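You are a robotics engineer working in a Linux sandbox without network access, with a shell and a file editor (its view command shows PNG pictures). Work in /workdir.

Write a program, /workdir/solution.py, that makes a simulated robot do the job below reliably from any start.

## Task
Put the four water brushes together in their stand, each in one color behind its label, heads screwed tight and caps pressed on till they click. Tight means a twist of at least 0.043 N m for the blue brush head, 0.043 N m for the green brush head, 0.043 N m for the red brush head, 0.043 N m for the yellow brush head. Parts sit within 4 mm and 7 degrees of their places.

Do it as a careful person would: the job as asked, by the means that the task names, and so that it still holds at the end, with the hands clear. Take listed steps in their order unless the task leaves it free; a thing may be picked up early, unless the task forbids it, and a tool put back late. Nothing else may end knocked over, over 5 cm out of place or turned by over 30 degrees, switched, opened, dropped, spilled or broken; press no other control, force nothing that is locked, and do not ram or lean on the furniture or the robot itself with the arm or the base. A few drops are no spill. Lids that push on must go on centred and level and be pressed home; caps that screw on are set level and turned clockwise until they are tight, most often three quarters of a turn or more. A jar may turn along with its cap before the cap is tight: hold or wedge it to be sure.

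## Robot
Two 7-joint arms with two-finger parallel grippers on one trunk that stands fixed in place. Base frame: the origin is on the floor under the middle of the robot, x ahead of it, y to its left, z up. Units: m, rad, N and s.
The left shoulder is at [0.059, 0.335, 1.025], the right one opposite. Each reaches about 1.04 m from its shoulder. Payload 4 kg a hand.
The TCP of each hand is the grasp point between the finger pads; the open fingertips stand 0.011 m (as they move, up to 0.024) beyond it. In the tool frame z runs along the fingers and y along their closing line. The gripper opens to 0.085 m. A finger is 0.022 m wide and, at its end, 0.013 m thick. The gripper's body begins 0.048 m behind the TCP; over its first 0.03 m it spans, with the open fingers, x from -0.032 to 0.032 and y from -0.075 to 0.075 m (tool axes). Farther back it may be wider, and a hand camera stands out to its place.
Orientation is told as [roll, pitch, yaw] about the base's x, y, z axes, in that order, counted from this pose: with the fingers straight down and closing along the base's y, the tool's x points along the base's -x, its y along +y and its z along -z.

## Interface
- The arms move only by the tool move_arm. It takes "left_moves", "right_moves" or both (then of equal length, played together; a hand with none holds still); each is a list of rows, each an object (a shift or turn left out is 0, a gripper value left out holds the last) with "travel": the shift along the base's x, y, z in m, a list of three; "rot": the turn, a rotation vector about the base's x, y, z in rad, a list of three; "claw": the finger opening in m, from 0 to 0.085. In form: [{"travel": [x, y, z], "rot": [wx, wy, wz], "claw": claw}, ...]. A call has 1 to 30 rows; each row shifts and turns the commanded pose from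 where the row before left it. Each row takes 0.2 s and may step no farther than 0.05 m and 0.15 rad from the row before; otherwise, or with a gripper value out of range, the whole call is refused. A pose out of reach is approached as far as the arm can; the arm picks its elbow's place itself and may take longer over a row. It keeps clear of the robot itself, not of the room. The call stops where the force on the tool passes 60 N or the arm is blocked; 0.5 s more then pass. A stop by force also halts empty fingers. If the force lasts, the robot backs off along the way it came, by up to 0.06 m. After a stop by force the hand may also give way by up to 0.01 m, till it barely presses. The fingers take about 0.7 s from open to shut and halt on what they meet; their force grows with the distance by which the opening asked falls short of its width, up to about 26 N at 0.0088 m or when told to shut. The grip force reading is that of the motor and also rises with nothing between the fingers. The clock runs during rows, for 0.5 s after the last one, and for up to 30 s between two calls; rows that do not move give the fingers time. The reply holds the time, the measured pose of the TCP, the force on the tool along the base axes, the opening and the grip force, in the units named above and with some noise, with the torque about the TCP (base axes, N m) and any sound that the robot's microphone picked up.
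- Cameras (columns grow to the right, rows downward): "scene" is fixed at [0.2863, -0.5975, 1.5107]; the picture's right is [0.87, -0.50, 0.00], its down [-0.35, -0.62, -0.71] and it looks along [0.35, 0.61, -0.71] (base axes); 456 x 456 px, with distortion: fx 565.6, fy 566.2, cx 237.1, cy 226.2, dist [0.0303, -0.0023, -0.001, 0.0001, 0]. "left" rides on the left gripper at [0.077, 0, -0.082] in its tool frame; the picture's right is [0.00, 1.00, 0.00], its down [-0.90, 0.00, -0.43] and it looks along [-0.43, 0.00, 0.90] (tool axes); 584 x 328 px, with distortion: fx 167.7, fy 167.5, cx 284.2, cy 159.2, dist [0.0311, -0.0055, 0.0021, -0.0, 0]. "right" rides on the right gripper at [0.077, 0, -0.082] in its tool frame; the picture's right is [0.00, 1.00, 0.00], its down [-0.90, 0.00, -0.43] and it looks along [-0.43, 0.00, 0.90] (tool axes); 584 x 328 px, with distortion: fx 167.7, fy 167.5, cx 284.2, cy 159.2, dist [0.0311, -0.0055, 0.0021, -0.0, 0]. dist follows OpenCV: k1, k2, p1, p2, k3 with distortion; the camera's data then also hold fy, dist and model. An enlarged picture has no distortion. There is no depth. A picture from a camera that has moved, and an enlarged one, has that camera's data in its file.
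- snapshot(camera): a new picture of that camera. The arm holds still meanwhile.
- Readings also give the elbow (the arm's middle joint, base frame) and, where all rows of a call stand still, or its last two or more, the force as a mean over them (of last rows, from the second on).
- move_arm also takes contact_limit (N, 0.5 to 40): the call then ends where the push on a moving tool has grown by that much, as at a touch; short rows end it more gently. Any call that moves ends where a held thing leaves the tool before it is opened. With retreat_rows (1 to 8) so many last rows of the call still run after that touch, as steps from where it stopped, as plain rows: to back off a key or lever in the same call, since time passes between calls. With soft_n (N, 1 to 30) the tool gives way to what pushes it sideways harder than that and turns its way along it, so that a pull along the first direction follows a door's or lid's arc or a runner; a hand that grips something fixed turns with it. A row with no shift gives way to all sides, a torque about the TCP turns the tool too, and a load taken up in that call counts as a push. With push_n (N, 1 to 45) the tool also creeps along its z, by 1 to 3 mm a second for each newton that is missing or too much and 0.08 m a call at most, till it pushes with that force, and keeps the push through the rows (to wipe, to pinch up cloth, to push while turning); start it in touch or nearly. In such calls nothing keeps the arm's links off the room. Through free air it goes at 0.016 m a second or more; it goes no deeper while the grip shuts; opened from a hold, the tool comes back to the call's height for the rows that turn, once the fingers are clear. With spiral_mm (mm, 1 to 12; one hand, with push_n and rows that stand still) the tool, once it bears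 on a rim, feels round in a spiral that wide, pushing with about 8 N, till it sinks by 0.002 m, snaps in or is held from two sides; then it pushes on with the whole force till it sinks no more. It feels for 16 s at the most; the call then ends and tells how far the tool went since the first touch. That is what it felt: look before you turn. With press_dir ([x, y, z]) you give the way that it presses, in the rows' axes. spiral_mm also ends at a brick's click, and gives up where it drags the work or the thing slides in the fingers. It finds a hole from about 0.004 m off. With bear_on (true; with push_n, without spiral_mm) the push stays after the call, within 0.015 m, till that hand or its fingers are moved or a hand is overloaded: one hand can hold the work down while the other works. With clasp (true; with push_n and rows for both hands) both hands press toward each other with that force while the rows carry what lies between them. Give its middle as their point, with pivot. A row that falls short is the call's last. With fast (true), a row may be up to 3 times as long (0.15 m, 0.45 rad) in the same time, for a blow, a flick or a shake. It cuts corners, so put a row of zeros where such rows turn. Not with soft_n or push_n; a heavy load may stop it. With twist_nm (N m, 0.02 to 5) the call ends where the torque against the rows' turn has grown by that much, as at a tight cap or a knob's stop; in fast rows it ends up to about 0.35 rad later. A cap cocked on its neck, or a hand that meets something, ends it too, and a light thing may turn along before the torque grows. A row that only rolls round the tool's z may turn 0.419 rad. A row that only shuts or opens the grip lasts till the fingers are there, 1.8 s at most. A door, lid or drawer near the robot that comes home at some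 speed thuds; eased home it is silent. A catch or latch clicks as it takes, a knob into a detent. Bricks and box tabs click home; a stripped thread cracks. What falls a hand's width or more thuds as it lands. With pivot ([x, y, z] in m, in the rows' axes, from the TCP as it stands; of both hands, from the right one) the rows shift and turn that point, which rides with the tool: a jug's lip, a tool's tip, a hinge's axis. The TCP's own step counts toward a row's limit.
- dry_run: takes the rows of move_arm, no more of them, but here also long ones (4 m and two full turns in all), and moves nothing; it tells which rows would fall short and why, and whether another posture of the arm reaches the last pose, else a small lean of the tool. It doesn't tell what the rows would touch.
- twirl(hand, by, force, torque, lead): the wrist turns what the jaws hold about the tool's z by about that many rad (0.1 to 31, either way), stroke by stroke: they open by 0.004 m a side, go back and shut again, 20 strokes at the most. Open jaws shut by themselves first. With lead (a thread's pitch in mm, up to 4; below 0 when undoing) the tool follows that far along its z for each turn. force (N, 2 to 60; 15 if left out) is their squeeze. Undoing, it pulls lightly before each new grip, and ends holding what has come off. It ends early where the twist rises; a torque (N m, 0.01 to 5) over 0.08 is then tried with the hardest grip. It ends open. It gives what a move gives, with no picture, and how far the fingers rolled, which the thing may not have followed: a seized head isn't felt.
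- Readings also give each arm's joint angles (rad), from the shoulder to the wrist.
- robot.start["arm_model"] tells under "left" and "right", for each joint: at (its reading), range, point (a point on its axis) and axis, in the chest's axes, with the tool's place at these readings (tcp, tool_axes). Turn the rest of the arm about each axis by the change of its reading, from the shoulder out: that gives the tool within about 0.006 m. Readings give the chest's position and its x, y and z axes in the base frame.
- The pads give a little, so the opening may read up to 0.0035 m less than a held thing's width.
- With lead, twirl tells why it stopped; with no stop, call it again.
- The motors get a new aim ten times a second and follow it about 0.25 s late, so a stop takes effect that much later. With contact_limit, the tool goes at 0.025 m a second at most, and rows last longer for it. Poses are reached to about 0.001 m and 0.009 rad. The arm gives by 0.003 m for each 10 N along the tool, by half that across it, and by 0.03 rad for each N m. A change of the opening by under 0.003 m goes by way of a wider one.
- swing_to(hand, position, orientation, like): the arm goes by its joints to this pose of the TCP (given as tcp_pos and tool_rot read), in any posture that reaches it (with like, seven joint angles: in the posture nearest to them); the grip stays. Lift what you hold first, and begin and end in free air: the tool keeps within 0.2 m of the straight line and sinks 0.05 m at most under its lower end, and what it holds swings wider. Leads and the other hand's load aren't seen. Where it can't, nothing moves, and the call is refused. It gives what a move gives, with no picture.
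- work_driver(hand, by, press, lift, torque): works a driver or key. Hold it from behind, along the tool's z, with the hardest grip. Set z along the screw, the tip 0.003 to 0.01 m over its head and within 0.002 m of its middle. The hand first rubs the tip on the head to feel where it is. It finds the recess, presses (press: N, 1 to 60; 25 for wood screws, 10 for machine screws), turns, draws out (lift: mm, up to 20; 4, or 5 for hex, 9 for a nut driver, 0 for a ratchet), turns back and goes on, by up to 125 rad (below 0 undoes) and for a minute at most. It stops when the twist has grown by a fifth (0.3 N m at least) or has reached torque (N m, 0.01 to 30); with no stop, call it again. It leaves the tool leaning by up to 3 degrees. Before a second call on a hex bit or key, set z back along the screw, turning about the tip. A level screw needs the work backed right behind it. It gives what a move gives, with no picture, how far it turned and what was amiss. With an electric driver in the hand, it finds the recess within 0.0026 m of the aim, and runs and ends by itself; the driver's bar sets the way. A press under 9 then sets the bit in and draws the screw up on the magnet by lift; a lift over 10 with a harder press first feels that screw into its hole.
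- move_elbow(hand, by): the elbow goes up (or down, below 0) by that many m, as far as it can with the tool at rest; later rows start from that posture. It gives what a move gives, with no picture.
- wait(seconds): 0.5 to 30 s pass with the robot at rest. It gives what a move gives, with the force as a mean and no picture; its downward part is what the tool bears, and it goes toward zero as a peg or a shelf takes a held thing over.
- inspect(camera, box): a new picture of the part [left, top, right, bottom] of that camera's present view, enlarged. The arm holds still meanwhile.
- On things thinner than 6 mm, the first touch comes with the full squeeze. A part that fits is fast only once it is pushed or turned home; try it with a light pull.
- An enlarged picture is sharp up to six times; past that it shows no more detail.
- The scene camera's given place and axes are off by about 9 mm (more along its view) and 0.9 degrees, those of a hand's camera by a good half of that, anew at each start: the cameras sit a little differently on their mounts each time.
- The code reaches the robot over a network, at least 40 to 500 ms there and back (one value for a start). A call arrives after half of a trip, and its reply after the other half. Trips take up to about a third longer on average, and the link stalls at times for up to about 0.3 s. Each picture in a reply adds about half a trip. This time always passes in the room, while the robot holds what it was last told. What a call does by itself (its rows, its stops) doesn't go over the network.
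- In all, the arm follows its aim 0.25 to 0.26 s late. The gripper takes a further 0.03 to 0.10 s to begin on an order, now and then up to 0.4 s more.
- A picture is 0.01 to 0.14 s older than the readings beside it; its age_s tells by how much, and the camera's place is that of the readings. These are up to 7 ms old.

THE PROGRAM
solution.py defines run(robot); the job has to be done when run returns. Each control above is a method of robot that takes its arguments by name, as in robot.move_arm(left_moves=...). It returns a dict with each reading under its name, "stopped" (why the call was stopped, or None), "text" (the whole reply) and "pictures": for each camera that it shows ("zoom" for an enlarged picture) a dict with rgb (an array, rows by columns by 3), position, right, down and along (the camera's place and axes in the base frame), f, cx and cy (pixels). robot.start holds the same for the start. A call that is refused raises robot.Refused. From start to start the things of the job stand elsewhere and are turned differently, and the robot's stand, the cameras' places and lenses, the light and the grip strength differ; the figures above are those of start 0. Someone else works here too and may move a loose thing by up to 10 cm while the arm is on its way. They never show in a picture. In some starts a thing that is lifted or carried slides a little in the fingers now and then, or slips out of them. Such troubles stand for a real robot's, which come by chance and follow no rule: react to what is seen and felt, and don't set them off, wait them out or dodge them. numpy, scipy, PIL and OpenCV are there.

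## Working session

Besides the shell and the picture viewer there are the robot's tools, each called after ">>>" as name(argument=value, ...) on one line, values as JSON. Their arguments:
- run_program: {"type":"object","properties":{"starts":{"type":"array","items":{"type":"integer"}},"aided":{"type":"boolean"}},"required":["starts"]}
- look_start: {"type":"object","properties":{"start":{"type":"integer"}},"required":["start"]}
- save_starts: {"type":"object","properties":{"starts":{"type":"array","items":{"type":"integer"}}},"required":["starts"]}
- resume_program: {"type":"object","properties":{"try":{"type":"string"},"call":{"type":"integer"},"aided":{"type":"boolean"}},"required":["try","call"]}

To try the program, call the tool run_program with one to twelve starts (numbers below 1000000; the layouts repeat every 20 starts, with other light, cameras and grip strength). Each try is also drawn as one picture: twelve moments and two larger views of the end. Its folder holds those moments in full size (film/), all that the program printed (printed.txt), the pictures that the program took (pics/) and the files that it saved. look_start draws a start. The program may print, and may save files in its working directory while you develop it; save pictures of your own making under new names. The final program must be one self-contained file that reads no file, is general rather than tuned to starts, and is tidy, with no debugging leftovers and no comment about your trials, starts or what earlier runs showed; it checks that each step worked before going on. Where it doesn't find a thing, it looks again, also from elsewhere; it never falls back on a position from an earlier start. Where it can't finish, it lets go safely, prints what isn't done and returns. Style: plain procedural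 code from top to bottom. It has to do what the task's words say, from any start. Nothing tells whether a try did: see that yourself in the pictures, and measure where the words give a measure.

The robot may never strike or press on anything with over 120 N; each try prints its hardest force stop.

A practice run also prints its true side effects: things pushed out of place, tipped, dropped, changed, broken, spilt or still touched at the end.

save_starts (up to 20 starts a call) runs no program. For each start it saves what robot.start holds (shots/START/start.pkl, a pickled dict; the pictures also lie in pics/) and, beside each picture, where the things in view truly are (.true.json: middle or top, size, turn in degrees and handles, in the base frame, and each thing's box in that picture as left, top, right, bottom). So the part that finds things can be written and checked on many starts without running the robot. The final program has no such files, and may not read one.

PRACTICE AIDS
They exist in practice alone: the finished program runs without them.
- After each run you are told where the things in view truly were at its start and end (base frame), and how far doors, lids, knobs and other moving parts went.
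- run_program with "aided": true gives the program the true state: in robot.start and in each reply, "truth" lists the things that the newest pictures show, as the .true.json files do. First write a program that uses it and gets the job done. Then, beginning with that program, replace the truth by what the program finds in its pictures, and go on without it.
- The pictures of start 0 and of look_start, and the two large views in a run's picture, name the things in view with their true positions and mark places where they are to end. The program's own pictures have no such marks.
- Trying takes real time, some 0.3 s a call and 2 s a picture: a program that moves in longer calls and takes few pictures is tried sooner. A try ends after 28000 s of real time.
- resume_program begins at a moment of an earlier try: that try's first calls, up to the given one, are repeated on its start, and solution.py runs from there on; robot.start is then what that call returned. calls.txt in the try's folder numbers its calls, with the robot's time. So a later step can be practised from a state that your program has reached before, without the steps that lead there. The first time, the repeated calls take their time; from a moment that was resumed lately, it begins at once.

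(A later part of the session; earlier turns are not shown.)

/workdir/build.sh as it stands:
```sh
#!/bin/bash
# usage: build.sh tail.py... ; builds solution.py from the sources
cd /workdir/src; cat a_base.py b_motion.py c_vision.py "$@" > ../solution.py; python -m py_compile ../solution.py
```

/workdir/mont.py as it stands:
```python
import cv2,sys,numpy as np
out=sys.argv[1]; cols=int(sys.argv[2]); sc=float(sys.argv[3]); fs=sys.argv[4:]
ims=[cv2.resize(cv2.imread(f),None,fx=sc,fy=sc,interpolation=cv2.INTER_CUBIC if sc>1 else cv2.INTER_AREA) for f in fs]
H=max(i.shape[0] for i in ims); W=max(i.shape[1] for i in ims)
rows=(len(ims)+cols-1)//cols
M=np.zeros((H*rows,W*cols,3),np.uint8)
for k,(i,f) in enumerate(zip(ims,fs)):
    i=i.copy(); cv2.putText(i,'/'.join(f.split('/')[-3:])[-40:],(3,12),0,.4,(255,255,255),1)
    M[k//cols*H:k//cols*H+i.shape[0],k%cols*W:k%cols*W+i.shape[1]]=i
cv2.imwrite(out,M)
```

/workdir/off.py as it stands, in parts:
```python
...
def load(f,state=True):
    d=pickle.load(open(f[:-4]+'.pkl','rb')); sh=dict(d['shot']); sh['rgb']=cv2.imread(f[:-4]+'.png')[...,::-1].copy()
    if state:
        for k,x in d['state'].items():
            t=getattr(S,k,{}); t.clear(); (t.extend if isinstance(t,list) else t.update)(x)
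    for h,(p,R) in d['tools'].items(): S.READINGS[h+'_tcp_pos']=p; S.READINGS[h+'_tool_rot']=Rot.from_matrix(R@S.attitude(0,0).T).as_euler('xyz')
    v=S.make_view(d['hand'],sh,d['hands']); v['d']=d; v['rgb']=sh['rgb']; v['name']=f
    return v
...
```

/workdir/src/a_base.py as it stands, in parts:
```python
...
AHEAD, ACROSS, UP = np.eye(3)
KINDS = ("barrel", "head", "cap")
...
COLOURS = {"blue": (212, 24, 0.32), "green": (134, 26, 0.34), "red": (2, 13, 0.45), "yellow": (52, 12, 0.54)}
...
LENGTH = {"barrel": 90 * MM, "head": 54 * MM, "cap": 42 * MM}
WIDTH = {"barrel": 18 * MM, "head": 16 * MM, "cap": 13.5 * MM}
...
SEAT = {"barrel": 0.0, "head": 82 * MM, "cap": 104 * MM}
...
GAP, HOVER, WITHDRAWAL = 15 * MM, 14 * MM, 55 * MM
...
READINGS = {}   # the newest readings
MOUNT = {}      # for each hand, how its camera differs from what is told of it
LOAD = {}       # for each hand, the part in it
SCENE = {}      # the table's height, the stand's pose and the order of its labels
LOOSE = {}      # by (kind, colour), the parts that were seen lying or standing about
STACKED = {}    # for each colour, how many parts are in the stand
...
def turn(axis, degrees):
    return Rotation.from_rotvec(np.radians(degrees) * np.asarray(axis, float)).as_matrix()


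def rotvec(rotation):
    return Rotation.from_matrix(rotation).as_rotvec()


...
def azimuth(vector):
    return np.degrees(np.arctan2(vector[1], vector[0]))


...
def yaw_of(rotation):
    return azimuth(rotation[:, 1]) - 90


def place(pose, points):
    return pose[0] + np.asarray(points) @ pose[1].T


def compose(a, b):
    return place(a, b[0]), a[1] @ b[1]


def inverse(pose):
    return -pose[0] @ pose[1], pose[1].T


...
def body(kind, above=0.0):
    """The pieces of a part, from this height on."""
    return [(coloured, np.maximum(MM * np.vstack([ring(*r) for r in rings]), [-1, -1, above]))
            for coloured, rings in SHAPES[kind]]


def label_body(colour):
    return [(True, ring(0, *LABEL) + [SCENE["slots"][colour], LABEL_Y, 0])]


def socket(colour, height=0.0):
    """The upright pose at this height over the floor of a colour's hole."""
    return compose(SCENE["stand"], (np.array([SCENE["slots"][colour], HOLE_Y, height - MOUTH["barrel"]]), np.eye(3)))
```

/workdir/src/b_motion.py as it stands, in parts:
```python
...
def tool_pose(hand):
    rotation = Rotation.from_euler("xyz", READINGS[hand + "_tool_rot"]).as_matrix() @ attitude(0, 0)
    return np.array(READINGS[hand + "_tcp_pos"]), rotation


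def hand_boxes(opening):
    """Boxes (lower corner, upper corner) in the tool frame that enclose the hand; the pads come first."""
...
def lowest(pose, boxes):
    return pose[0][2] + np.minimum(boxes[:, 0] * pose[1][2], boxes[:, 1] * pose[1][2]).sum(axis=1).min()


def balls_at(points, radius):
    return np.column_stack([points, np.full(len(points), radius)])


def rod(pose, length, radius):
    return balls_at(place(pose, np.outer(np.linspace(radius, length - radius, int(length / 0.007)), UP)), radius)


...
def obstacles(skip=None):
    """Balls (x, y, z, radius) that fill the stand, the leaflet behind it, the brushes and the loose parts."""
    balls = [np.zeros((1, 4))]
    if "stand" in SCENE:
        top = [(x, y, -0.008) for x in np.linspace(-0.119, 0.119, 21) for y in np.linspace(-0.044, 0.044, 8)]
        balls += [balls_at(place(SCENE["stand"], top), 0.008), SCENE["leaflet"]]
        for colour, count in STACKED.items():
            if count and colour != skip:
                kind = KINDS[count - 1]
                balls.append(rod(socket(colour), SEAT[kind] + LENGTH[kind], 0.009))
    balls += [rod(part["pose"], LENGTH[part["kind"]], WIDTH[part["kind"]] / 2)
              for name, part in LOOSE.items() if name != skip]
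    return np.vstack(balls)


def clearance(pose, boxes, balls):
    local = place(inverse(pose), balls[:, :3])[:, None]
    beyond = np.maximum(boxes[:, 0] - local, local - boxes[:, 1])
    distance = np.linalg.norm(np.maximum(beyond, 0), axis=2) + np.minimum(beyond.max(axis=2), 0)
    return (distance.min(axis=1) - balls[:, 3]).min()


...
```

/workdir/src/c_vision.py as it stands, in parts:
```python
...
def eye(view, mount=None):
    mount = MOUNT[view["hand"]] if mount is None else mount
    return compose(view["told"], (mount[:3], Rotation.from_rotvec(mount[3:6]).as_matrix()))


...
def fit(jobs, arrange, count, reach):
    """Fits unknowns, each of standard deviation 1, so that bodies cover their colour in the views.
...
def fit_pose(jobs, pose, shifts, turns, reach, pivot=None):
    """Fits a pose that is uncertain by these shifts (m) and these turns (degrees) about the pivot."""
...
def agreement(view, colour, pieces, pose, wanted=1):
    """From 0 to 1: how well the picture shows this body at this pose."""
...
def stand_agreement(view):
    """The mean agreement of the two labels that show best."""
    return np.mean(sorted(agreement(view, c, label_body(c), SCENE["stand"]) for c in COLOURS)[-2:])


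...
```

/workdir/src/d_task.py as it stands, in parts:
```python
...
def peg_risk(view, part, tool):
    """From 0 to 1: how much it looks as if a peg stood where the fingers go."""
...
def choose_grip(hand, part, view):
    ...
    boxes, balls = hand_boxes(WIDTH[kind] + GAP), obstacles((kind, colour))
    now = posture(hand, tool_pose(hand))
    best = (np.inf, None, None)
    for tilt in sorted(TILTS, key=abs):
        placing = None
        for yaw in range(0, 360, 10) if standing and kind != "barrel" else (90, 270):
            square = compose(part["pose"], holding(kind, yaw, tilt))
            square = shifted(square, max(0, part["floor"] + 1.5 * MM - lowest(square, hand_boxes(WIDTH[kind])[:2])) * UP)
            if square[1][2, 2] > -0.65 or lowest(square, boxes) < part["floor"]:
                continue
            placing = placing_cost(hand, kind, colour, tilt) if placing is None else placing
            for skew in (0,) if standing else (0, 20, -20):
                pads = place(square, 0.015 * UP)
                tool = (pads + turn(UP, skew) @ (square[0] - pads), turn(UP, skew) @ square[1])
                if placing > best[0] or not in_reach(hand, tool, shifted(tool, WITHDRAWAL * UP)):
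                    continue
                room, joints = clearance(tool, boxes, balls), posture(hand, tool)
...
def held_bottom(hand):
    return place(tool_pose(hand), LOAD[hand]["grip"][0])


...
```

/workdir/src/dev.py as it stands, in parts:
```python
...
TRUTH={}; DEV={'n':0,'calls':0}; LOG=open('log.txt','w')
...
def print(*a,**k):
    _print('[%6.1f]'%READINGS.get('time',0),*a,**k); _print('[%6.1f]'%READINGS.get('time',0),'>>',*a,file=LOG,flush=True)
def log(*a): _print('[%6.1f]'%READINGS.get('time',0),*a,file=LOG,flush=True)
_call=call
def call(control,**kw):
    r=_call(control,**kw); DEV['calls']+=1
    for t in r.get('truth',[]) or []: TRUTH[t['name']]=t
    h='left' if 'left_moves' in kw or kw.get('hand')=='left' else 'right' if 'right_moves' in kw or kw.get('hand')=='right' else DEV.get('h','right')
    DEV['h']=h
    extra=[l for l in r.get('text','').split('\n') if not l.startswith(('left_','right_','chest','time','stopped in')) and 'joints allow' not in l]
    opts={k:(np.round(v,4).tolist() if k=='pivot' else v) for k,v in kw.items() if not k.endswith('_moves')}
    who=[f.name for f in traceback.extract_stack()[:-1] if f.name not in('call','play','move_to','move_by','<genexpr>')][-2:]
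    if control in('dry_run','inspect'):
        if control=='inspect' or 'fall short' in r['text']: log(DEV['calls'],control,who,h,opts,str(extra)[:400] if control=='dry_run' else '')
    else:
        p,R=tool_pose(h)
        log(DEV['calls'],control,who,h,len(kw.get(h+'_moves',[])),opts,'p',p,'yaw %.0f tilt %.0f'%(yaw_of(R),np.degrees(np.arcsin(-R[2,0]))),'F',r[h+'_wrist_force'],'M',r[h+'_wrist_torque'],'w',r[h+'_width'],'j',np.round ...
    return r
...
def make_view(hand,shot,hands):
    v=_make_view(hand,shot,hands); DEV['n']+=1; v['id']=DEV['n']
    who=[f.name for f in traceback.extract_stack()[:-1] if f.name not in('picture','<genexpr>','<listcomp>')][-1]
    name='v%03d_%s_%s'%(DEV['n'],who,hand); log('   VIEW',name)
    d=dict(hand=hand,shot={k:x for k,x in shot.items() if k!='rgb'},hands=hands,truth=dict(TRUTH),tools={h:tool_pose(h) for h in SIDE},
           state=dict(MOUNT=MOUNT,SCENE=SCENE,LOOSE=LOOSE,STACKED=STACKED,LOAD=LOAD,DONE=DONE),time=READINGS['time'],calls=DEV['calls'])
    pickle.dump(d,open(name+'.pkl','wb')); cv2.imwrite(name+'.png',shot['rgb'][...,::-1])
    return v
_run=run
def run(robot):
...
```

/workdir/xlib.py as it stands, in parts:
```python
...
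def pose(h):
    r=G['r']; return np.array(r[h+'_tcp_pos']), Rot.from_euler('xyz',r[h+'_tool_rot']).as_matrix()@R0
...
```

```bash
cd /workdir && python - <<'E'
s=open('/workdir/src/b_motion.py').read()
s=s.replace('''def rod(pose, length, radius):
    return balls_at(place(pose, np.outer(np.linspace(radius, length - radius, int(length / 0.007)), UP)), radius)
''','''def part_balls(kind, pose):
    heights = np.arange(0.006, LENGTH[kind] - 0.002, 0.006)
    radii = np.where((kind == "head") & (heights > 0.025), 0.004, WIDTH[kind] / 2)
    return np.column_stack([place(pose, np.outer(heights, UP)), radii])
''')
s=s.replace('''        for colour, count in STACKED.items():
            if count and colour != skip:
                kind = KINDS[count - 1]
                balls.append(rod(socket(colour), SEAT[kind] + LENGTH[kind], 0.009))
    balls += [rod(part["pose"], LENGTH[part["kind"]], WIDTH[part["kind"]] / 2)
              for name, part in LOOSE.items() if name != skip]
''','''        balls += [part_balls(kind, socket(colour, SEAT[kind]))
                  for colour in COLOURS if colour != skip for kind in KINDS[:STACKED[colour]]]
    balls += [part_balls(part["kind"], part["pose"]) for name, part in LOOSE.items() if name != skip]
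''')
open('/workdir/src/b_motion.py','w').write(s)
s=open('/workdir/src/d_task.py').read()
s=s.replace('''lowest(square, boxes) < part["floor"]:''','''lowest(square, boxes[4:]) < part["floor"] + 0.014:''')
open('/workdir/src/d_task.py','w').write(s)
s=open('/workdir/src/dev.py').read()
a=s.index('_run=run')
s=s[:a]+'''def _hook(name,after):
    f=globals()[name]
    def g(*a,**k):
        t=time.process_time(); r=f(*a,**k)
        try: log('   #',name,'(%.1fs)'%(time.process_time()-t),after(r,*a,**k))
        except Exception as e: log('   # hook error',name,repr(e))
        return r
    g.__name__=name; globals()[name]=g
def _mm(v): return (1000*np.asarray(v)).round(1).tolist()
def _tru(kind,colour):
    t=TRUTH.get(f'{colour} brush {kind}'); return t and (t['centre'],t['foot_top_z'],t['tilt'],t['yaw'])
def _lean(p): return np.degrees(p[1][:2,2]).round(1).tolist()
def _parts(r,view):
    return ''.join('\\n        %s %s mid %s axis %s floor %.1f score %.2f true %s'%(k,c,_mm(place(p['pose'],LENGTH[k]/2*UP)),p['pose'][1][:,2].round(2).tolist(),1000*(p['floor']-SCENE['table']),p['score'],_tru(k,c)) for (k,c),p in LOOSE.items() if not p.get('logged') and not p.update(logged=1))
_hook('spot_parts',_parts)
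_hook('fit_stand',lambda r,views,reach:(r,[round(stand_agreement(v),2) for v in views],_mm(SCENE['stand'][0]),round(azimuth(SCENE['stand'][1][:,0]),2),TRUTH.get('water brush stand',{}).get('centre'),TRUTH.get('water brush stand',{}).get('yaw')))
_hook('calibrate',lambda r,h:(h,_mm(MOUNT[h]),_mm(SCENE['stand'][0]),round(azimuth(SCENE['stand'][1][:,0]),2),SCENE['slots']))
_hook('locate',lambda r,views,kind,colour:(kind,colour,len(views),'rel',_mm(place(inverse(socket(colour,SEAT[kind])),place(r[0],(.03*UP if kind=='barrel' else 0*UP)))-(.03*UP if kind=='barrel' else 0)),'lean',_lean(r[0]),'score %.2f'%r[1]))
_hook('choose_grip',lambda r,h,part,view:(h,_mm(r[0][0]),round(yaw_of(r[0][1])),'tilt',round(np.degrees(np.arcsin(-r[0][1][2,0]))),'peg',peg_risk(view,part,r[0]),'room',_mm(clearance(r[0],hand_boxes(WIDTH[part['kind']]+GAP),obstacles((part['kind'],part['colour']))))))
_mg=measure_grip
def measure_grip(hand,view):
    part=LOAD[hand]; g=part['grip']
    try: _mg(hand,view)
    finally:
        n=part['grip']; pose=compose(tool_pose(hand),n)
        log('   # measure_grip',part['kind'],part['colour'],'shift',_mm(n[0]-g[0]),'turn %.1f'%np.degrees(rotvec(n[1]@g[1].T)[1]),'score %.2f'%agreement(view,part['colour'],body(part['kind']),pose),'bottom',_mm(pose[0]),'true',_tru(part['kind'],part['colour']))
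_hook('aim',lambda r,h,v:('mouth',_mm(r[0]),'bottom-mouth',_mm(held_bottom(h)-r[0]),'yaws',round(r[1][0]),round(r[1][-1])))
_hook('enter',lambda r,h,mouth:_mm(held_bottom(h)-mouth))
_hook('press',lambda r,h,*a,**k:_mm(held_bottom(h)-socket(LOAD[h]['colour'],SEAT[LOAD[h]['kind']])[0]))
_hook('swivel',lambda r,h,*a,**k:LOAD[h] and _mm(held_bottom(h)-socket(LOAD[h]['colour'],SEAT['head'])[0]))
_hook('twist',lambda r,h,c,n:(round(r,3),n))
_mount=mount
def mount(kind,colour,attempt):
    log('=== MOUNT',kind,colour,attempt); _mount(kind,colour,attempt); log('=== OK',kind,colour,_tru(kind,colour))
'''+s[a:]
s=s.replace("if f.name not in('call','play','move_to','move_by','<genexpr>')]","if f.name not in('call','play','move_to','move_by','<genexpr>','<listcomp>','g')]")
s=s.replace("if f.name not in('picture','<genexpr>','<listcomp>')][-1]","if f.name not in('picture','stack_picture','<genexpr>','<listcomp>','g')][-1]")
s=s.replace("    r=_call(control,**kw); DEV['calls']+=1\n","    DEV['calls']+=1\n    try: r=_call(control,**kw)\n    except Setback as e: log(DEV['calls'],control,'RAISED',e,READINGS.get('stopped')); raise\n")
open('/workdir/src/dev.py','w').write(s)
E
./build.sh d_task.py; python plan_test.py 4 11 18; ./build.sh d_task.py dev.py
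```

```text
4 b47/1 b47/1 b55/1 b-55/1 h-0/20 h-8/20 h-8/19 h-8/19 c-0/1 c-0/1 c-0/1 c-0/1 14s
11 b55/1 b55/1 b-55/1 b-55/1 h-22/8 h-15/11 h-8/13 h-8/18 c-22/1 c-15/1 c-8/1 c-0/1 9s
18 b-55/1 b-65/1 b47/1 b47/1 h-0/20 h-8/18 h-8/18 h8/18 c-0/1 c-0/1 c-0/1 c-0/1 10s
```

>>> run_program(starts=[4,5], aided=true)

```text
start 4: the program ran to its end; ended at 497 s after 282 calls; force stops 0; side effects: none; picture: runs/014_start4/film.png
truly, at the start (base frame, m): water brush stand middle [0.567, 0.012, 0.781], turned -86.0 degrees; blue brush barrel middle [0.605, 0.251, 0.782], turned 0.0 degrees; green brush barrel middle [0.497, 0.251, 0.782], turned 0.0 degrees; red brush barrel middle [0.659, 0.361, 0.782], turned 0.0 degrees; yellow brush barrel middle [0.551, 0.361, 0.782], turned 0.0 degrees; blue brush head middle [0.528, -0.27, 0.792], turned -90.0 degrees; blue brush cap middle [0.63, -0.384, 0.789], turned -57.0 degrees; green brush head middle [0.528, -0.39, 0.793], turned -90.0 degrees; green brush cap middle [0.629, -0.258, 0.789], turned -44.0 degrees; red brush head middle [0.528, -0.21, 0.795], turned -90.0 degrees; red brush cap middle [0.618, -0.33, 0.789], turned -90.0 degrees; yellow brush head middle [0.515, -0.334, 0.794], turned 29.0 degrees; yellow brush cap middle [0.618, -0.21, 0.789], turned -90.0 degrees; brush head board middle [0.578, -0.3, 0.771], turned -90.0 degrees; brush barrel board middle [0.578, 0.3, 0.768], turned -90.0 degrees; water brush leaflet middle [0.822, 0.0, 0.895], turned -90.0 degrees
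truly, at the end (base frame, m): water brush stand middle [0.567, 0.012, 0.781], turned -86.0 degrees; blue brush barrel middle [0.606, 0.249, 0.782], turned -1.0 degrees; green brush barrel middle [0.503, 0.25, 0.782], turned -1.0 degrees; red brush barrel middle [0.662, 0.359, 0.782], turned -1.0 degrees; yellow brush barrel middle [0.552, 0.361, 0.782], turned -1.0 degrees; blue brush head middle [0.528, -0.27, 0.792], turned -90.0 degrees; blue brush cap middle [0.63, -0.384, 0.789], turned -57.0 degrees; green brush head middle [0.528, -0.39, 0.793], turned -90.0 degrees; green brush cap middle [0.629, -0.258, 0.789], turned -44.0 degrees; red brush head middle [0.528, -0.21, 0.795], turned -90.0 degrees; red brush cap middle [0.618, -0.33, 0.789], turned -90.0 degrees; yellow brush head middle [0.515, -0.334, 0.794], turned 29.0 degrees; yellow brush cap middle [0.618, -0.21, 0.789], turned -90.0 degrees; brush head board middle [0.578, -0.3, 0.771], turned -90.0 degrees; brush barrel board middle [0.578, 0.3, 0.768], turned -90.0 degrees; empty half pan middle [0.795, -0.485, 0.767], turned -108.0 degrees
truly, parts that move: watercolour set lid turns from 0 (shut) to 184 (open) degrees: -0 at the start, -0 to -0 on the way, -0 at the end
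[ 137.3] blue barrel: the right camera finds no place to look from
[ 146.6] blue barrel: swing_to was refused: it found no way there; nothing moved
[ 149.7] blue barrel: swing_to was refused: it found no way there; nothing moved
[ 156.7] blue barrel: the right camera finds no place to look from
[ 162.1] blue barrel: the right camera finds no place to look from
[ 167.4] blue barrel: the right camera finds no place to look from
[ 170.5] blue barrel: the right camera finds no place to look from
[ 175.9] blue barrel: the right camera finds no place to look from
[ 232.9] green barrel: the right camera finds no place to look from
[ 241.6] green barrel: the right camera finds no place to look from
[ 254.3] green barrel: the right camera finds no place to look from
[ 259.2] green barrel: the right camera finds no place to look from
[ 262.3] green barrel: the right camera finds no place to look from
[ 267.4] green barrel: the right camera finds no place to look from
[ 270.5] green barrel: the right camera finds no place to look from
[ 275.9] green barrel: the right camera finds no place to look from
[ 332.9] red barrel: the right camera finds no place to look from
[ 342.6] red barrel: the right camera finds no place to look from
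[ 356.2] red barrel: the right camera finds no place to look from
[ 361.1] red barrel: the right camera finds no place to look from
[ 367.0] red barrel: the right camera finds no place to look from
[ 371.8] red barrel: the right camera finds no place to look from
[ 375.4] red barrel: the right camera finds no place to look from
[ 379.6] red barrel: the right camera finds no place to look from
[ 435.7] yellow barrel: the right camera finds no place to look from
[ 444.6] yellow barrel: the right camera finds no place to look from
[ 447.5] yellow barrel: the right camera finds no place to look from
[ 451.1] yellow barrel: the right camera finds no place to look from
[ 453.7] yellow barrel: the right camera finds no place to look from
[ 456.6] yellow barrel: the right camera finds no place to look from
[ 460.2] yellow barrel: the right camera finds no place to look from
[ 462.9] yellow barrel: the right camera finds no place to look from
[ 496.4] Not done: blue barrel, green barrel, red barrel, yellow barrel, blue head, green head, red head, yellow head, blue cap, green cap, red cap, yellow cap

start 5: the program ran to its end; ended at 910 s after 488 calls; force stops 0; side effects: none; picture: runs/014_start5/film.png
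truly, at the start (base frame, m): water brush stand middle [0.691, -0.005, 0.781], turned -79.0 degrees; blue brush barrel middle [0.699, 0.242, 0.782], turned -1.0 degrees; green brush barrel middle [0.591, 0.243, 0.782], turned -1.0 degrees; red brush barrel middle [0.754, 0.351, 0.782], turned -1.0 degrees; yellow brush barrel middle [0.646, 0.352, 0.782], turned -1.0 degrees; blue brush head middle [0.628, -0.27, 0.792], turned -90.0 degrees; blue brush cap middle [0.732, -0.384, 0.789], turned -47.0 degrees; green brush head middle [0.62, -0.382, 0.793], turned 77.0 degrees; green brush cap middle [0.718, -0.27, 0.789], turned -90.0 degrees; red brush head middle [0.64, -0.201, 0.795], turned -123.0 degrees; red brush cap middle [0.718, -0.33, 0.789], turned -90.0 degrees; yellow brush head middle [0.628, -0.33, 0.794], turned -90.0 degrees; yellow brush cap middle [0.718, -0.21, 0.789], turned -90.0 degrees; brush head board middle [0.678, -0.3, 0.771], turned -90.0 degrees; brush barrel board middle [0.672, 0.291, 0.768], turned -91.0 degrees
truly, at the end (base frame, m): water brush stand middle [0.691, -0.005, 0.781], turned -79.0 degrees; blue brush barrel middle [0.704, 0.241, 0.782], turned -1.0 degrees; green brush barrel middle [0.594, 0.243, 0.782], turned -1.0 degrees; red brush barrel middle [0.762, 0.352, 0.782], turned -1.0 degrees; yellow brush barrel middle [0.65, 0.353, 0.782], turned -1.0 degrees; blue brush head middle [0.628, -0.27, 0.792], turned -90.0 degrees; blue brush cap middle [0.732, -0.384, 0.789], turned -47.0 degrees; green brush head middle [0.62, -0.382, 0.793], turned 77.0 degrees; green brush cap middle [0.718, -0.27, 0.789], turned -90.0 degrees; red brush head middle [0.64, -0.201, 0.795], turned -123.0 degrees; red brush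 cap middle [0.718, -0.33, 0.789], turned -90.0 degrees; yellow brush head middle [0.628, -0.33, 0.794], turned -90.0 degrees; yellow brush cap middle [0.718, -0.21, 0.789], turned -90.0 degrees; brush barrel board middle [0.672, 0.291, 0.768], turned -91.0 degrees; brush head board middle [0.678, -0.3, 0.771], turned -90.0 degrees
truly, parts that move: watercolour set lid turns from 0 (shut) to 184 (open) degrees: -0 at the start, -0 to -0 on the way, -0 at the end
[ 150.1] blue barrel: the stand has shifted
[ 165.9] blue barrel: the stand has shifted
[ 191.3] blue barrel: the stand has shifted
[ 216.5] blue barrel: the stand has shifted
[ 231.6] blue barrel: the stand has shifted
[ 256.7] blue barrel: the stand has shifted
[ 282.4] blue barrel: the stand has shifted
[ 298.0] blue barrel: the stand has shifted
[ 368.2] green barrel: it is not to be seen
[ 462.2] green barrel: the stand has shifted
[ 486.5] green barrel: the stand has shifted
[ 511.5] green barrel: the stand has shifted
[ 528.3] green barrel: the stand has shifted
[ 552.8] green barrel: the stand has shifted
[ 577.8] green barrel: the right camera finds no place to look from
[ 585.7] green barrel: the right camera finds no place to look from
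[ 643.6] red barrel: the right camera finds no place to look from
[ 654.4] red barrel: the right camera finds no place to look from
[ 667.6] red barrel: the right camera finds no place to look from
[ 673.7] red barrel: the right camera finds no place to look from
[ 680.0] red barrel: the right camera finds no place to look from
[ 685.9] red barrel: the right camera finds no place to look from
[ 689.4] red barrel: the right camera finds no place to look from
[ 692.9] red barrel: the right camera finds no place to look from
[ 745.6] yellow barrel: the right camera finds no place to look from
[ 753.1] yellow barrel: the right camera finds no place to look from
[ 766.0] yellow barrel: the right camera finds no place to look from
[ 796.3] yellow barrel: the right camera finds no place to look from
[ 799.6] yellow barrel: the right camera finds no place to look from
[ 875.0] yellow barrel: the labels are not to be made out
[ 880.9] yellow barrel: the right camera finds no place to look from
[ 884.0] yellow barrel: the right camera finds no place to look from
[ 910.2] Not done: blue barrel, green barrel, red barrel, yellow barrel, blue head, green head, red head, yellow head, blue cap, green cap, red cap, yellow cap
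```

```bash
cd /workdir; cat > lg.sh <<'E'
#!/bin/bash
# lg.sh run [pattern] : the notes of a run's log
grep -v "move_arm\|swing_to \[\| wait \|inspect" runs/$1/log.txt | cut -c1-${W:-200}
E
chmod +x lg.sh; ./lg.sh 014_start4 | head -60; ./lg.sh 014_start5 | sed -n 40,75p
```

```text
[   8.9]    VIEW v001_find_stand_left
[  13.6]    VIEW v002_calibration_views_left
[  18.6]    VIEW v003_calibration_views_left
[  31.8]    VIEW v004_calibration_views_left
[  39.1]    VIEW v005_calibration_views_left
[  43.6]    VIEW v006_calibration_views_left
[  43.6]    # calibrate (1.9s) ('left', [-0.4, 2.2, -3.6, 4.6, -5.1, 5.9, -13.4], [568.3, 11.3, 802.2], np.float64(-86.61), {'blue': np.float64(-0.09), 'green': np.float64(-0.03), 'red': np.float64(0.
[  51.5]    VIEW v007_survey_left
[  51.5]    # spot_parts (2.5s) 
        barrel yellow mid [551.9, 360.6, 782.7] axis [-0.01, -1.0, 0.0] floor 8.0 score 0.81 true ([0.551, 0.361, 0.782], [0.776, 0.789], 90, 0.0)
        barrel blue mid [621.9, 249.1, 761.3] axis [0.01, 1.0, 0.0] floor -5.3 score 0.83 true ([0.605, 0.251, 0.782], [0.776, 0.789], 90, 0.0)
        barrel green mid [499.5, 250.1, 774.7] axis [-0.01, -1.0, 0.0] floor 8.0 score 0.86 true ([0.497, 0.251, 0.782], [0.776, 0.789], 90, 0.0)
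        barrel red mid [668.4, 362.5, 774.7] axis [-0.01, -1.0, 0.0] floor 8.0 score 0.86 true ([0.659, 0.361, 0.782], [0.776, 0.789], 90, 0.0)
[  60.8]    VIEW v008_calibration_views_right
[  65.8]    VIEW v009_calibration_views_right
[  78.6]    VIEW v010_calibration_views_right
[  85.7]    VIEW v011_calibration_views_right
[  90.1]    VIEW v012_calibration_views_right
[  90.1]    # calibrate (2.1s) ('right', [3.1, 2.7, -1.6, 2.0, 1.4, 3.6, -1.0], [568.0, 11.8, 802.3], np.float64(-86.01), {'blue': np.float64(-0.09), 'green': np.float64(-0.03), 'red': np.float64(0.03
[  98.5]    VIEW v013_survey_right
[  98.5]    # spot_parts (3.7s) 
        cap green mid [635.7, -257.2, 781.3] axis [0.0, 0.0, 1.0] floor 0.0 score 0.68 true ([0.629, -0.258, 0.789], [0.768, 0.81], 0, -44.0)
        cap yellow mid [658.8, -195.1, 749.1] axis [0.94, 0.33, 0.0] floor -17.9 score 0.70 true ([0.618, -0.21, 0.789], [0.768, 0.81], 0, -90.0)
        head yellow mid [518.3, -335.7, 787.3] axis [0.0, 0.0, 1.0] floor 0.0 score 0.73 true ([0.515, -0.334, 0.794], [0.768, 0.821], 0, 29.0)
        cap blue mid [629.6, -383.9, 789.3] axis [0.0, 0.0, 1.0] floor 8.0 score 0.73 true ([0.63, -0.384, 0.789], [0.768, 0.81], 0, -57.0)
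        head blue mid [531.5, -269.8, 787.3] axis [0.0, 0.0, 1.0] floor 0.0 score 0.76 true ([0.528, -0.27, 0.792], [0.768, 0.816], 0, -90.0)
        cap red mid [624.3, -331.5, 781.3] axis [0.0, 0.0, 1.0] floor 0.0 score 0.81 true ([0.618, -0.33, 0.789], [0.768, 0.81], 0, -90.0)
        head green mid [531.9, -393.3, 787.3] axis [0.0, 0.0, 1.0] floor 0.0 score 0.83 true ([0.528, -0.39, 0.793], [0.768, 0.819], 0, -90.0)
        head red mid [531.4, -208.0, 787.3] axis [0.0, 0.0, 1.0] floor 0.0 score 0.82 true ([0.528, -0.21, 0.795], [0.768, 0.822], 0, -90.0)
[  98.5] === MOUNT barrel blue 0
[ 110.0]    VIEW v014_check_stack_left
[ 110.0]    # fit_stand (0.3s) (np.True_, [np.float32(0.88)], [566.1, 12.4, 802.3], np.float64(-87.14), [0.567, 0.012, 0.781], -86.0)
[ 110.0]    # locate (0.2s) ('cap', 'blue', 1, 'rel', [0.0, 0.0, 0.0], 'lean', [0.0, 0.0], 'score 0.00')
[ 110.0]    # locate (0.2s) ('head', 'blue', 1, 'rel', [0.0, 0.0, 0.0], 'lean', [0.0, 0.0], 'score 0.00')
[ 110.0]    # locate (0.2s) ('barrel', 'blue', 1, 'rel', [0.0, 0.0, 0.0], 'lean', [0.0, 0.0], 'score 0.00')
[ 114.9]    VIEW v015_find_part_left
[ 114.9]    # spot_parts (1.0s) 
        barrel blue mid [606.2, 250.1, 782.8] axis [-0.01, -1.0, 0.0] floor 8.0 score 0.82 true ([0.605, 0.251, 0.782], [0.776, 0.789], 90, 0.0)
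[ 114.9]    # choose_grip (0.1s) ('left', [606.0, 233.2, 794.3], -91, 'tilt', -43, 'peg', 0.0, 'room', 23.0)
[ 128.4]    VIEW v016_fetch_left
[ 137.3] >> blue barrel: the right camera finds no place to look from
[ 137.3] === MOUNT barrel blue 1
[ 146.6] 81 swing_to RAISED swing_to was refused: it found no way there; nothing moved None
[ 146.6] >> blue barrel: swing_to was refused: it found no way there; nothing moved
[ 146.6] === MOUNT barrel blue 2
[ 149.7] 84 swing_to RAISED swing_to was refused: it found no way there; nothing moved None
[ 149.7] >> blue barrel: swing_to was refused: it found no way there; nothing moved
[ 149.7] === MOUNT barrel blue 3
[ 156.7]    VIEW v017_check_stack_left
[ 156.7]    # fit_stand (0.2s) (np.True_, [np.float32(0.87)], [565.9, 11.8, 802.3], np.float64(-87.11), [0.567, 0.012, 0.781], -86.0)
[ 156.7]    # locate (0.2s) ('cap', 'blue', 1, 'rel', [0.0, 0.0, 0.0], 'lean', [0.0, 0.0], 'score 0.00')
[ 156.7]    # locate (0.3s) ('head', 'blue', 1, 'rel', [0.0, 0.0, 0.0], 'lean', [0.0, 0.0], 'score 0.00')
[ 156.7]    # locate (0.3s) ('barrel', 'blue', 1, 'rel', [0.0, 0.0, 0.0], 'lean', [0.0, 0.0], 'score 0.00')
[ 156.7] >> blue barrel: the right camera finds no place to look from
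[ 156.7] === MOUNT barrel blue 4
[ 162.1]    VIEW v018_check_stack_left
[ 162.1]    # fit_stand (0.2s) (np.True_, [np.float32(0.9)], [567.0, 11.7, 802.3], np.float64(-87.18), [0.567, 0.012, 0.781], -86.0)
[ 162.1]    # locate (0.2s) ('cap', 'blue', 1, 'rel', [0.0, 0.0, 0.0], 'lean', [0.0, 0.0], 'score 0.00')
[ 162.1]    # locate (0.2s) ('head', 'blue', 1, 'rel', [0.0, 0.0, 0.0], 'lean', [0.0, 0.0], 'score 0.00')
[ 162.1]    # locate (0.2s) ('barrel', 'blue', 1, 'rel', [0.0, 0.0, 0.0], 'lean', [0.0, 0.0], 'score 0.00')
[ 150.1] >> blue barrel: the stand has shifted
[ 150.1] === MOUNT barrel blue 1
[ 157.3]    VIEW v018_check_stack_left
[ 157.3]    # fit_stand (0.3s) (np.True_, [np.float32(0.94)], [688.6, -1.9, 804.5], np.float64(-78.69), [0.691, -0.005, 0.781], -79.0)
[ 157.3]    # locate (0.3s) ('cap', 'blue', 1, 'rel', [0.0, 0.0, 0.0], 'lean', [0.0, 0.0], 'score 0.00')
[ 157.3]    # locate (0.2s) ('head', 'blue', 1, 'rel', [0.0, 0.0, 0.0], 'lean', [0.0, 0.0], 'score 0.00')
[ 157.3]    # locate (0.3s) ('barrel', 'blue', 1, 'rel', [0.0, 0.0, 0.0], 'lean', [0.0, 0.0], 'score 0.00')
[ 165.9]    VIEW v019_aim_right
[ 165.9]    # fit_stand (0.3s) (np.False_, [np.float32(0.95), np.float32(0.3)], [688.6, -1.8, 804.5], np.float64(-78.46), [0.691, -0.005, 0.781], -79.0)
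[ 165.9] >> blue barrel: the stand has shifted
[ 165.9] === MOUNT barrel blue 2
[ 177.7]    VIEW v020_check_stack_left
[ 177.7]    # fit_stand (0.2s) (np.True_, [np.float32(0.87)], [690.5, -1.8, 804.5], np.float64(-78.61), [0.691, -0.005, 0.781], -79.0)
[ 177.7]    # locate (0.2s) ('cap', 'blue', 1, 'rel', [0.0, 0.0, 0.0], 'lean', [0.0, 0.0], 'score 0.00')
[ 177.7]    # locate (0.3s) ('head', 'blue', 1, 'rel', [0.0, 0.0, 0.0], 'lean', [0.0, 0.0], 'score 0.00')
[ 177.7]    # locate (0.2s) ('barrel', 'blue', 1, 'rel', [0.0, 0.0, 0.0], 'lean', [0.0, 0.0], 'score 0.00')
[ 191.3]    VIEW v021_aim_right
[ 191.3]    # fit_stand (0.4s) (np.False_, [np.float32(0.49), np.float32(0.13)], [691.2, -7.1, 804.5], np.float64(-78.88), [0.691, -0.005, 0.781], -79.0)
[ 191.3] >> blue barrel: the stand has shifted
[ 191.3] === MOUNT barrel blue 3
[ 203.0]    VIEW v022_check_stack_left
[ 203.0]    # fit_stand (0.3s) (np.True_, [np.float32(0.91)], [690.7, -4.5, 804.5], np.float64(-78.62), [0.691, -0.005, 0.781], -79.0)
[ 203.0]    # locate (0.3s) ('cap', 'blue', 1, 'rel', [0.0, 0.0, 0.0], 'lean', [0.0, 0.0], 'score 0.00')
[ 203.0]    # locate (0.2s) ('head', 'blue', 1, 'rel', [0.0, 0.0, 0.0], 'lean', [0.0, 0.0], 'score 0.00')
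[ 203.0]    # locate (0.2s) ('barrel', 'blue', 1, 'rel', [0.0, 0.0, 0.0], 'lean', [0.0, 0.0], 'score 0.00')
[ 216.5]    VIEW v023_aim_right
[ 216.5]    # fit_stand (0.3s) (np.False_, [np.float32(0.74), np.float32(0.23)], [691.0, -5.9, 804.5], np.float64(-78.63), [0.691, -0.005, 0.781], -79.0)
[ 216.5] >> blue barrel: the stand has shifted
[ 216.5] === MOUNT barrel blue 4
[ 223.2]    VIEW v024_check_stack_left
[ 223.2]    # fit_stand (0.2s) (np.True_, [np.float32(0.89)], [687.9, -1.3, 804.5], np.float64(-78.7), [0.691, -0.005, 0.781], -79.0)
[ 223.2]    # locate (0.2s) ('cap', 'blue', 1, 'rel', [0.0, 0.0, 0.0], 'lean', [0.0, 0.0], 'score 0.00')
[ 223.2]    # locate (0.2s) ('head', 'blue', 1, 'rel', [0.0, 0.0, 0.0], 'lean', [0.0, 0.0], 'score 0.00')
[ 223.2]    # locate (0.2s) ('barrel', 'blue', 1, 'rel', [0.0, 0.0, 0.0], 'lean', [0.0, 0.0], 'score 0.00')
[ 231.6]    VIEW v025_aim_right
[ 231.6]    # fit_stand (0.3s) (np.False_, [np.float32(0.89), np.float32(0.28)], [687.9, -1.2, 804.5], np.float64(-78.55), [0.691, -0.005, 0.781], -79.0)
```

```bash
cd /workdir && ./build.sh d_task.py && cat > cal2.py <<'E'
from off import *
def cal(run,hand,told=False,fsig=.006,zfix=None,skew=False,show=True):
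    fs=sorted(glob.glob(f'runs/{run}/v*_calibration_views_{hand}.png'))[:5]
    V=[load(f) for f in fs]; st=S.SCENE['stand']; T=V[0]['d']['truth']['water brush stand']
    d=np.array([v['told'][0]-v['d']['shot']['position'] for v in V])
    if told:
        for v in V: v['told']=(np.array(v['d']['shot']['position'])+(d.mean(0) if skew else 0),v['told'][1])
    if zfix: st=(np.array([*st[0][:2],zfix]),st[1])
    S.MOUNT[hand]=np.zeros(7)
    def arrange(u): return (st[0]+u[:3]*[.01,.01,0 if zfix else .005],S.turn(S.UP,3*u[3])@st[1]), u[4:]*[.005,.005,.005,.008,.008,.008,fsig]
    jobs=[(v,c,S.label_body(c)) for v in V for c in S.COLOURS]
    S.SCENE['stand'],S.MOUNT[hand]=S.fit(jobs,arrange,11,.009); st=S.SCENE['stand']
    res=[]
    for v in V:
        p=S.fit_pose([(v,c,S.label_body(c)) for c in S.COLOURS],st,.002*np.eye(3),2*S.UP,.002); res.append([*(1000*(p[0]-st[0])),S.azimuth(p[1][:,0])-S.azimuth(st[1][:,0])])
    print(run,hand,len(V),'told' if told else 'tcp ','mount',(1000*S.MOUNT[hand]).round(1),'err',(1000*(st[0]-[*T['centre'][:2],.802])).round(1),round(S.azimuth(st[1][:,0])-T['yaw'],2),'rms',np.sqrt((np.array(res)**2).mean(0)).round(2))
    if show: print((1000*d).round(1).tolist(),[ (round(S.yaw_of(v['d']['tools'][hand][1])),round(np.degrees(np.arcsin(-v['d']['tools'][hand][1][2,0]))),v['d']['shot'].get('age_s')) for v in V])
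    return V
if __name__=='__main__':
  for run in ('014_start4','014_start5'):
    for h in S.SIDE:
        cal(run,h); cal(run,h,True,show=False); cal(run,h,True,skew=True,show=False); cal(run,h,fsig=0,show=False); cal(run,h,zfix=.802,show=False)
E
python cal2.py
```

```text
014_start4 left 5 tcp  mount [ -0.4   2.2  -3.6   4.6  -5.1   5.9 -13.4] err [ 1.3 -0.7  0.2] -0.61 rms [0.3  0.74 1.23 0.04]
[[0.0, -1.3, -0.3], [0.2, -0.9, 0.1], [0.4, -0.9, 0.1], [0.1, -2.8, 0.5], [0.6, -0.6, -0.6]] [(20, 35, 0.046), (-260, -22, 0.044), (-190, -35, 0.034), (-180, 0, 0.047), (-95, 45, 0.026)]
014_start4 left 5 told mount [-1.2  0.5 -6.1 -2.1  1.4 -0.2  0.1] err [0.9 0.6 0.5] -0.18 rms [0.11 0.25 0.23 0.05]
014_start4 left 5 told mount [-1.2  0.5 -6.1 -2.1  1.4 -0.2  0.1] err [ 1.2 -0.7  0.5] -0.19 rms [0.11 0.25 0.23 0.05]
014_start4 left 5 tcp  mount [-0.2  3.2 -5.6 10.1 -6.   5.9  0. ] err [ 1.3 -0.7  0.1] -0.63 rms [0.29 0.7  1.03 0.06]
014_start4 left 5 tcp  mount [ -0.1   2.6  -4.    6.5  -6.8   6.9 -11.1] err [ 1.4 -0.8  0. ] -0.7 rms [0.36 0.69 1.35 0.06]
014_start4 right 5 tcp  mount [ 3.1  2.7 -1.6  2.   1.4  3.6 -1. ] err [ 1.  -0.2  0.3] -0.01 rms [0.05 0.26 0.36 0.02]
[[0.5, 0.5, -0.3], [0.9, -0.0, 0.3], [0.8, 0.2, 0.3], [0.9, 0.4, 0.3], [0.5, -0.3, 0.1]] [(-20, 35, 0.02), (-100, -22, 0.022), (-170, -35, 0.039), (-180, 0, 0.022), (-265, 45, 0.029)]
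014_start4 right 5 told mount [ 3.6  1.8 -1.1 -2.  -0.9  4.8 -7. ] err [ 0.3 -0.5  0.5] -0.12 rms [0.06 0.36 0.49 0.02]
014_start4 right 5 told mount [ 3.6  1.8 -1.1 -2.  -0.9  4.8 -7.1] err [ 1.1 -0.4  0.6] -0.12 rms [0.06 0.36 0.49 0.02]
014_start4 right 5 tcp  mount [ 3.1  2.8 -1.8  2.4  1.5  3.5  0. ] err [ 1.  -0.2  0.2] -0.01 rms [0.05 0.25 0.35 0.02]
014_start4 right 5 tcp  mount [ 2.9  3.2 -2.2  4.6  2.4  3.2  3.3] err [ 1.1 -0.1  0. ] 0.03 rms [0.1  0.27 0.33 0.03]
014_start5 left 5 tcp  mount [ 1.5 -0.9  3.8 -7.9 -7.3  3.5 -8.4] err [ 0.5 -0.3  0.6] 0.35 rms [0.12 0.21 0.36 0.03]
[[-0.9, 0.9, 0.1], [-0.7, 0.6, -0.4], [-0.5, 0.8, -0.2], [-0.5, 1.0, -0.2], [-0.8, 1.0, -0.1]] [(20, 35, 0.025), (-260, -22, 0.039), (-190, -24, 0.039), (-180, 0, 0.042), (-95, 45, 0.029)]
014_start5 left 5 told mount [ 1.6 -0.4  3.4 -4.4 -8.   3.9 -4.2] err [ 1.3 -1.3  0.5] 0.32 rms [0.08 0.25 0.3  0.02]
014_start5 left 5 told mount [ 1.6 -0.4  3.4 -4.4 -8.   3.9 -4.2] err [ 0.6 -0.4  0.3] 0.32 rms [0.08 0.25 0.3  0.02]
014_start5 left 5 tcp  mount [ 1.4 -0.4  2.3 -5.6 -7.1  4.1  0. ] err [ 0.5 -0.4  0.6] 0.32 rms [0.14 0.24 0.33 0.02]
014_start5 left 5 tcp  mount [  2.2  -0.7   3.4  -5.3 -10.4   3.5  -3.6] err [ 0.7 -0.5  0. ] 0.28 rms [0.19 0.37 0.29 0.07]
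014_start5 right 5 tcp  mount [ -2.1   6.6   7.4  11.7   7.7  -5.4 -12.1] err [ 0.  -0.4  2.5] 0.88 rms [0.27 0.9  1.02 0.09]
[[-1.0, 0.2, 0.2], [-1.0, -0.6, 0.3], [0.2, 0.2, 1.7], [-0.9, -0.4, -0.2], [-0.6, -0.4, 0.1]] [(-20, 35, 0.038), (-100, -22, 0.026), (-170, -24, 0.045), (-180, 0, 0.024), (-265, 45, 0.035)]
014_start5 right 5 told mount [-2.5  3.7  6.7  5.   4.2  3.8 -0.8] err [1.2 0.  0.1] 0.35 rms [0.05 0.16 0.17 0.02]
014_start5 right 5 told mount [-2.5  3.7  6.7  5.   4.2  3.8 -0.8] err [ 0.5 -0.2  0.5] 0.35 rms [0.05 0.16 0.17 0.02]
014_start5 right 5 tcp  mount [-3.   8.   4.9 17.8 14.  -8.9  0. ] err [ 0.2 -0.8  2.3] 1.22 rms [0.66 1.13 1.24 0.08]
014_start5 right 5 tcp  mount [ -5.2  12.1   1.8  46.9  26.9 -19.9  45.8] err [0.8 1.1 0. ] 2.12 rms [0.46 0.94 1.91 0.25]
```

```bash
cd /workdir && sed -n 1,28p runs/014_start4/log.txt | sed -e 's/F \[[^]]*\] M \[[^]]*\]//' | cut -c1-190; python - <<'E'
import pickle,numpy as np,glob
for f in sorted(glob.glob('runs/014_start4/v00[2-6]*.pkl')):
    d=pickle.load(open(f,'rb')); print(d['tools']['left'][0],d['time'],list(d['shot']))
E
head -c 600 runs/014_start4/calls.txt
```

```text
[   3.1] 2 move_arm ['travel', 'hurry'] right 11 {'fast': True} p [ 0.4598 -0.3805  0.9804] yaw -120 tilt -0  w 0.0853 j [-0.4, 0.3, -0.3, 1.7, 0.1, 1.1, 1.1]  
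[   4.8] 3 swing_to ['travel', 'swing'] right 0 {'hand': 'right', 'position': [0.4600000000000002, -0.38, 0.9799999999999998], 'orientation': [0.0, 2.220446049250313e-16, -2.094395102393195]
[   6.9] 5 move_arm ['travel', 'hurry'] left 6 {'fast': True} p [0.4991 0.0513 1.0599] yaw 10 tilt 15  w 0.0853 j [0.4, 0.4, -0.4, 1.4, 0.4, 1.3, 2.1]  
[   8.9] 6 swing_to ['travel', 'swing'] left 0 {'hand': 'left', 'position': [0.5, 0.04999999999999993, 1.06], 'orientation': [1.3877787807814457e-16, -0.26179938779914913, 0.1745329251994330
[   8.9] 7 inspect ['find_stand', 'picture'] left {'camera': 'left', 'box': [100, 0, 406, 172]} 
[   8.9]    VIEW v001_find_stand_left
[  12.2] 9 move_arm ['travel', 'hurry'] left 10 {'fast': True} p [0.5223 0.0055 0.9291] yaw 20 tilt 35  w 0.0853 j [1.0, 0.6, 0.2, 1.6, 0.6, 0.8, 1.5]  
[  13.6] 10 swing_to ['travel', 'swing'] left 0 {'hand': 'left', 'position': [0.5231289155392638, 0.003690037223970488, 0.9290174431507563], 'orientation': [-1.3877787807814457e-16, -0.61086
[  13.6] 11 inspect ['calibration_views', 'picture'] left {'camera': 'left', 'box': [156, 30, 376, 153]} 
[  13.6]    VIEW v002_calibration_views_left
[  17.1] 13 move_arm ['travel', 'hurry'] left 11 {'fast': True} p [0.5236 0.1106 0.9088] yaw -260 tilt -22  w 0.0853 j [0.1, 0.5, -0.2, 1.7, -0.3, 0.8, 1.4]  
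[  18.6] 14 swing_to ['travel', 'swing'] left 0 {'hand': 'left', 'position': [0.5254240397224101, 0.1098704904945765, 0.907973431285486], 'orientation': [-2.220446049250313e-16, 0.3839724354
[  18.6] 15 inspect ['calibration_views', 'picture'] left {'camera': 'left', 'box': [108, 0, 462, 199]} 
[  18.6]    VIEW v003_calibration_views_left
[  25.2] 17 move_arm ['travel', 'hurry'] left 27 {'fast': True} p [0.4358 0.03   0.8655] yaw -190 tilt -35  w 0.0853 j [1.5, 0.6, 0.8, 2.2, -0.4, 0.0, -0.4]  
[  31.8] 18 swing_to ['travel', 'swing'] left 0 {'hand': 'left', 'position': [0.4371475431519547, 0.029521789674996246, 0.8652353697238016], 'orientation': [0.0, 0.6108652381980155, 2.967059
[  31.8] 19 inspect ['calibration_views', 'picture'] left {'camera': 'left', 'box': [172, 44, 391, 167]} 
[  31.8]    VIEW v004_calibration_views_left
[  37.1] 21 move_arm ['travel', 'hurry'] left 20 {'fast': True} p [0.4919 0.0096 0.9689] yaw -180 tilt -0  w 0.0853 j [0.4, 0.6, -0.4, 1.3, 0.3, 1.3, -0.8]  
[  39.1] 22 swing_to ['travel', 'swing'] left 0 {'hand': 'left', 'position': [0.49258200190848866, 0.010878480786555067, 0.9676272499999998], 'orientation': [2.220446049250313e-16, 4.4408920
[  39.1] 23 inspect ['calibration_views', 'picture'] left {'camera': 'left', 'box': [196, 47, 374, 147]} 
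[  39.1]    VIEW v005_calibration_views_left
[  42.6] 25 move_arm ['travel', 'hurry'] left 11 {'fast': True} p [0.5477 0.0468 0.9159] yaw -95 tilt 45  w 0.0853 j [0.1, 0.7, -0.0, 1.6, -0.9, 1.0, -1.1]  
[  43.6] 26 swing_to ['travel', 'swing'] left 0 {'hand': 'left', 'position': [0.5459290532639067, 0.04574072730509371, 0.9171894129247666], 'orientation': [-8.881784197001252e-16, -0.7853981
[  43.6] 27 inspect ['calibration_views', 'picture'] left {'camera': 'left', 'box': [120, 0, 403, 159]} 
[  43.6]    VIEW v006_calibration_views_left
[  43.6]    # calibrate (1.9s) ('left', [-0.4, 2.2, -3.6, 4.6, -5.1, 5.9, -13.4], [568.3, 11.3, 802.2], np.float64(-86.61), {'blue': np.float64(-0.09), 'green': np.float64(-0.03), 'red': np.
[  49.3] 29 move_arm ['travel', 'hurry'] left 14 {'fast': True} p [0.4984 0.2534 0.9691] yaw -32 tilt 20  w 0.0853 j [0.5, 0.2, 0.5, 2.0, -0.5, 0.8, -2.3]  
[0.5235 0.004  0.929 ] 13.6 ['position', 'right', 'down', 'along', 'f', 'cx', 'cy', 'age_s']
[0.5256 0.1099 0.9084] 18.6 ['position', 'right', 'down', 'along', 'f', 'cx', 'cy', 'age_s']
[0.437  0.0293 0.8652] 31.8 ['position', 'right', 'down', 'along', 'f', 'cx', 'cy', 'age_s']
[0.4923 0.0101 0.968 ] 39.1 ['position', 'right', 'down', 'along', 'f', 'cx', 'cy', 'age_s']
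[0.5457 0.0455 0.9171] 43.6 ['position', 'right', 'down', 'along', 'f', 'cx', 'cy', 'age_s']
1 0.1 s dry_run
2 3.1 s move_arm
3 4.8 s swing_to
4 5.0 s dry_run
5 6.9 s move_arm
6 8.9 s swing_to
7 9.1 s inspect
8 9.5 s dry_run
9 12.2 s move_arm
10 13.6 s swing_to
11 13.8 s inspect
12 14.2 s dry_run
13 17.1 s move_arm
14 18.6 s swing_to
15 18.8 s inspect
16 19.2 s dry_run
17 25.2 s move_arm
18 31.8 s swing_to
19 32.0 s inspect
20 32.4 s dry_run
21 37.1 s move_arm
22 39.1 s swing_to
23 39.3 s inspect
24 39.7 s dry_run
25 42.6 s move_arm
26 43.6 s swing_to
27 43.8 s inspect
28 45.8 s dry_run
29 49.3 s move_arm
30 51.5 s swing_to
31 51.7 s inspect
32 54.6 s dry_run
33 58.6 s move_arm
34 60.
```

```bash
cd /workdir && python mont.py v/a.png 3 0.8 runs/014_start5/v019*.png runs/014_start5/v021*.png runs/014_start5/v018*.png runs/014_start4/v007*.png runs/014_start4/v013*.png runs/014_start4/v016*.png
```

```text
(no output)
```

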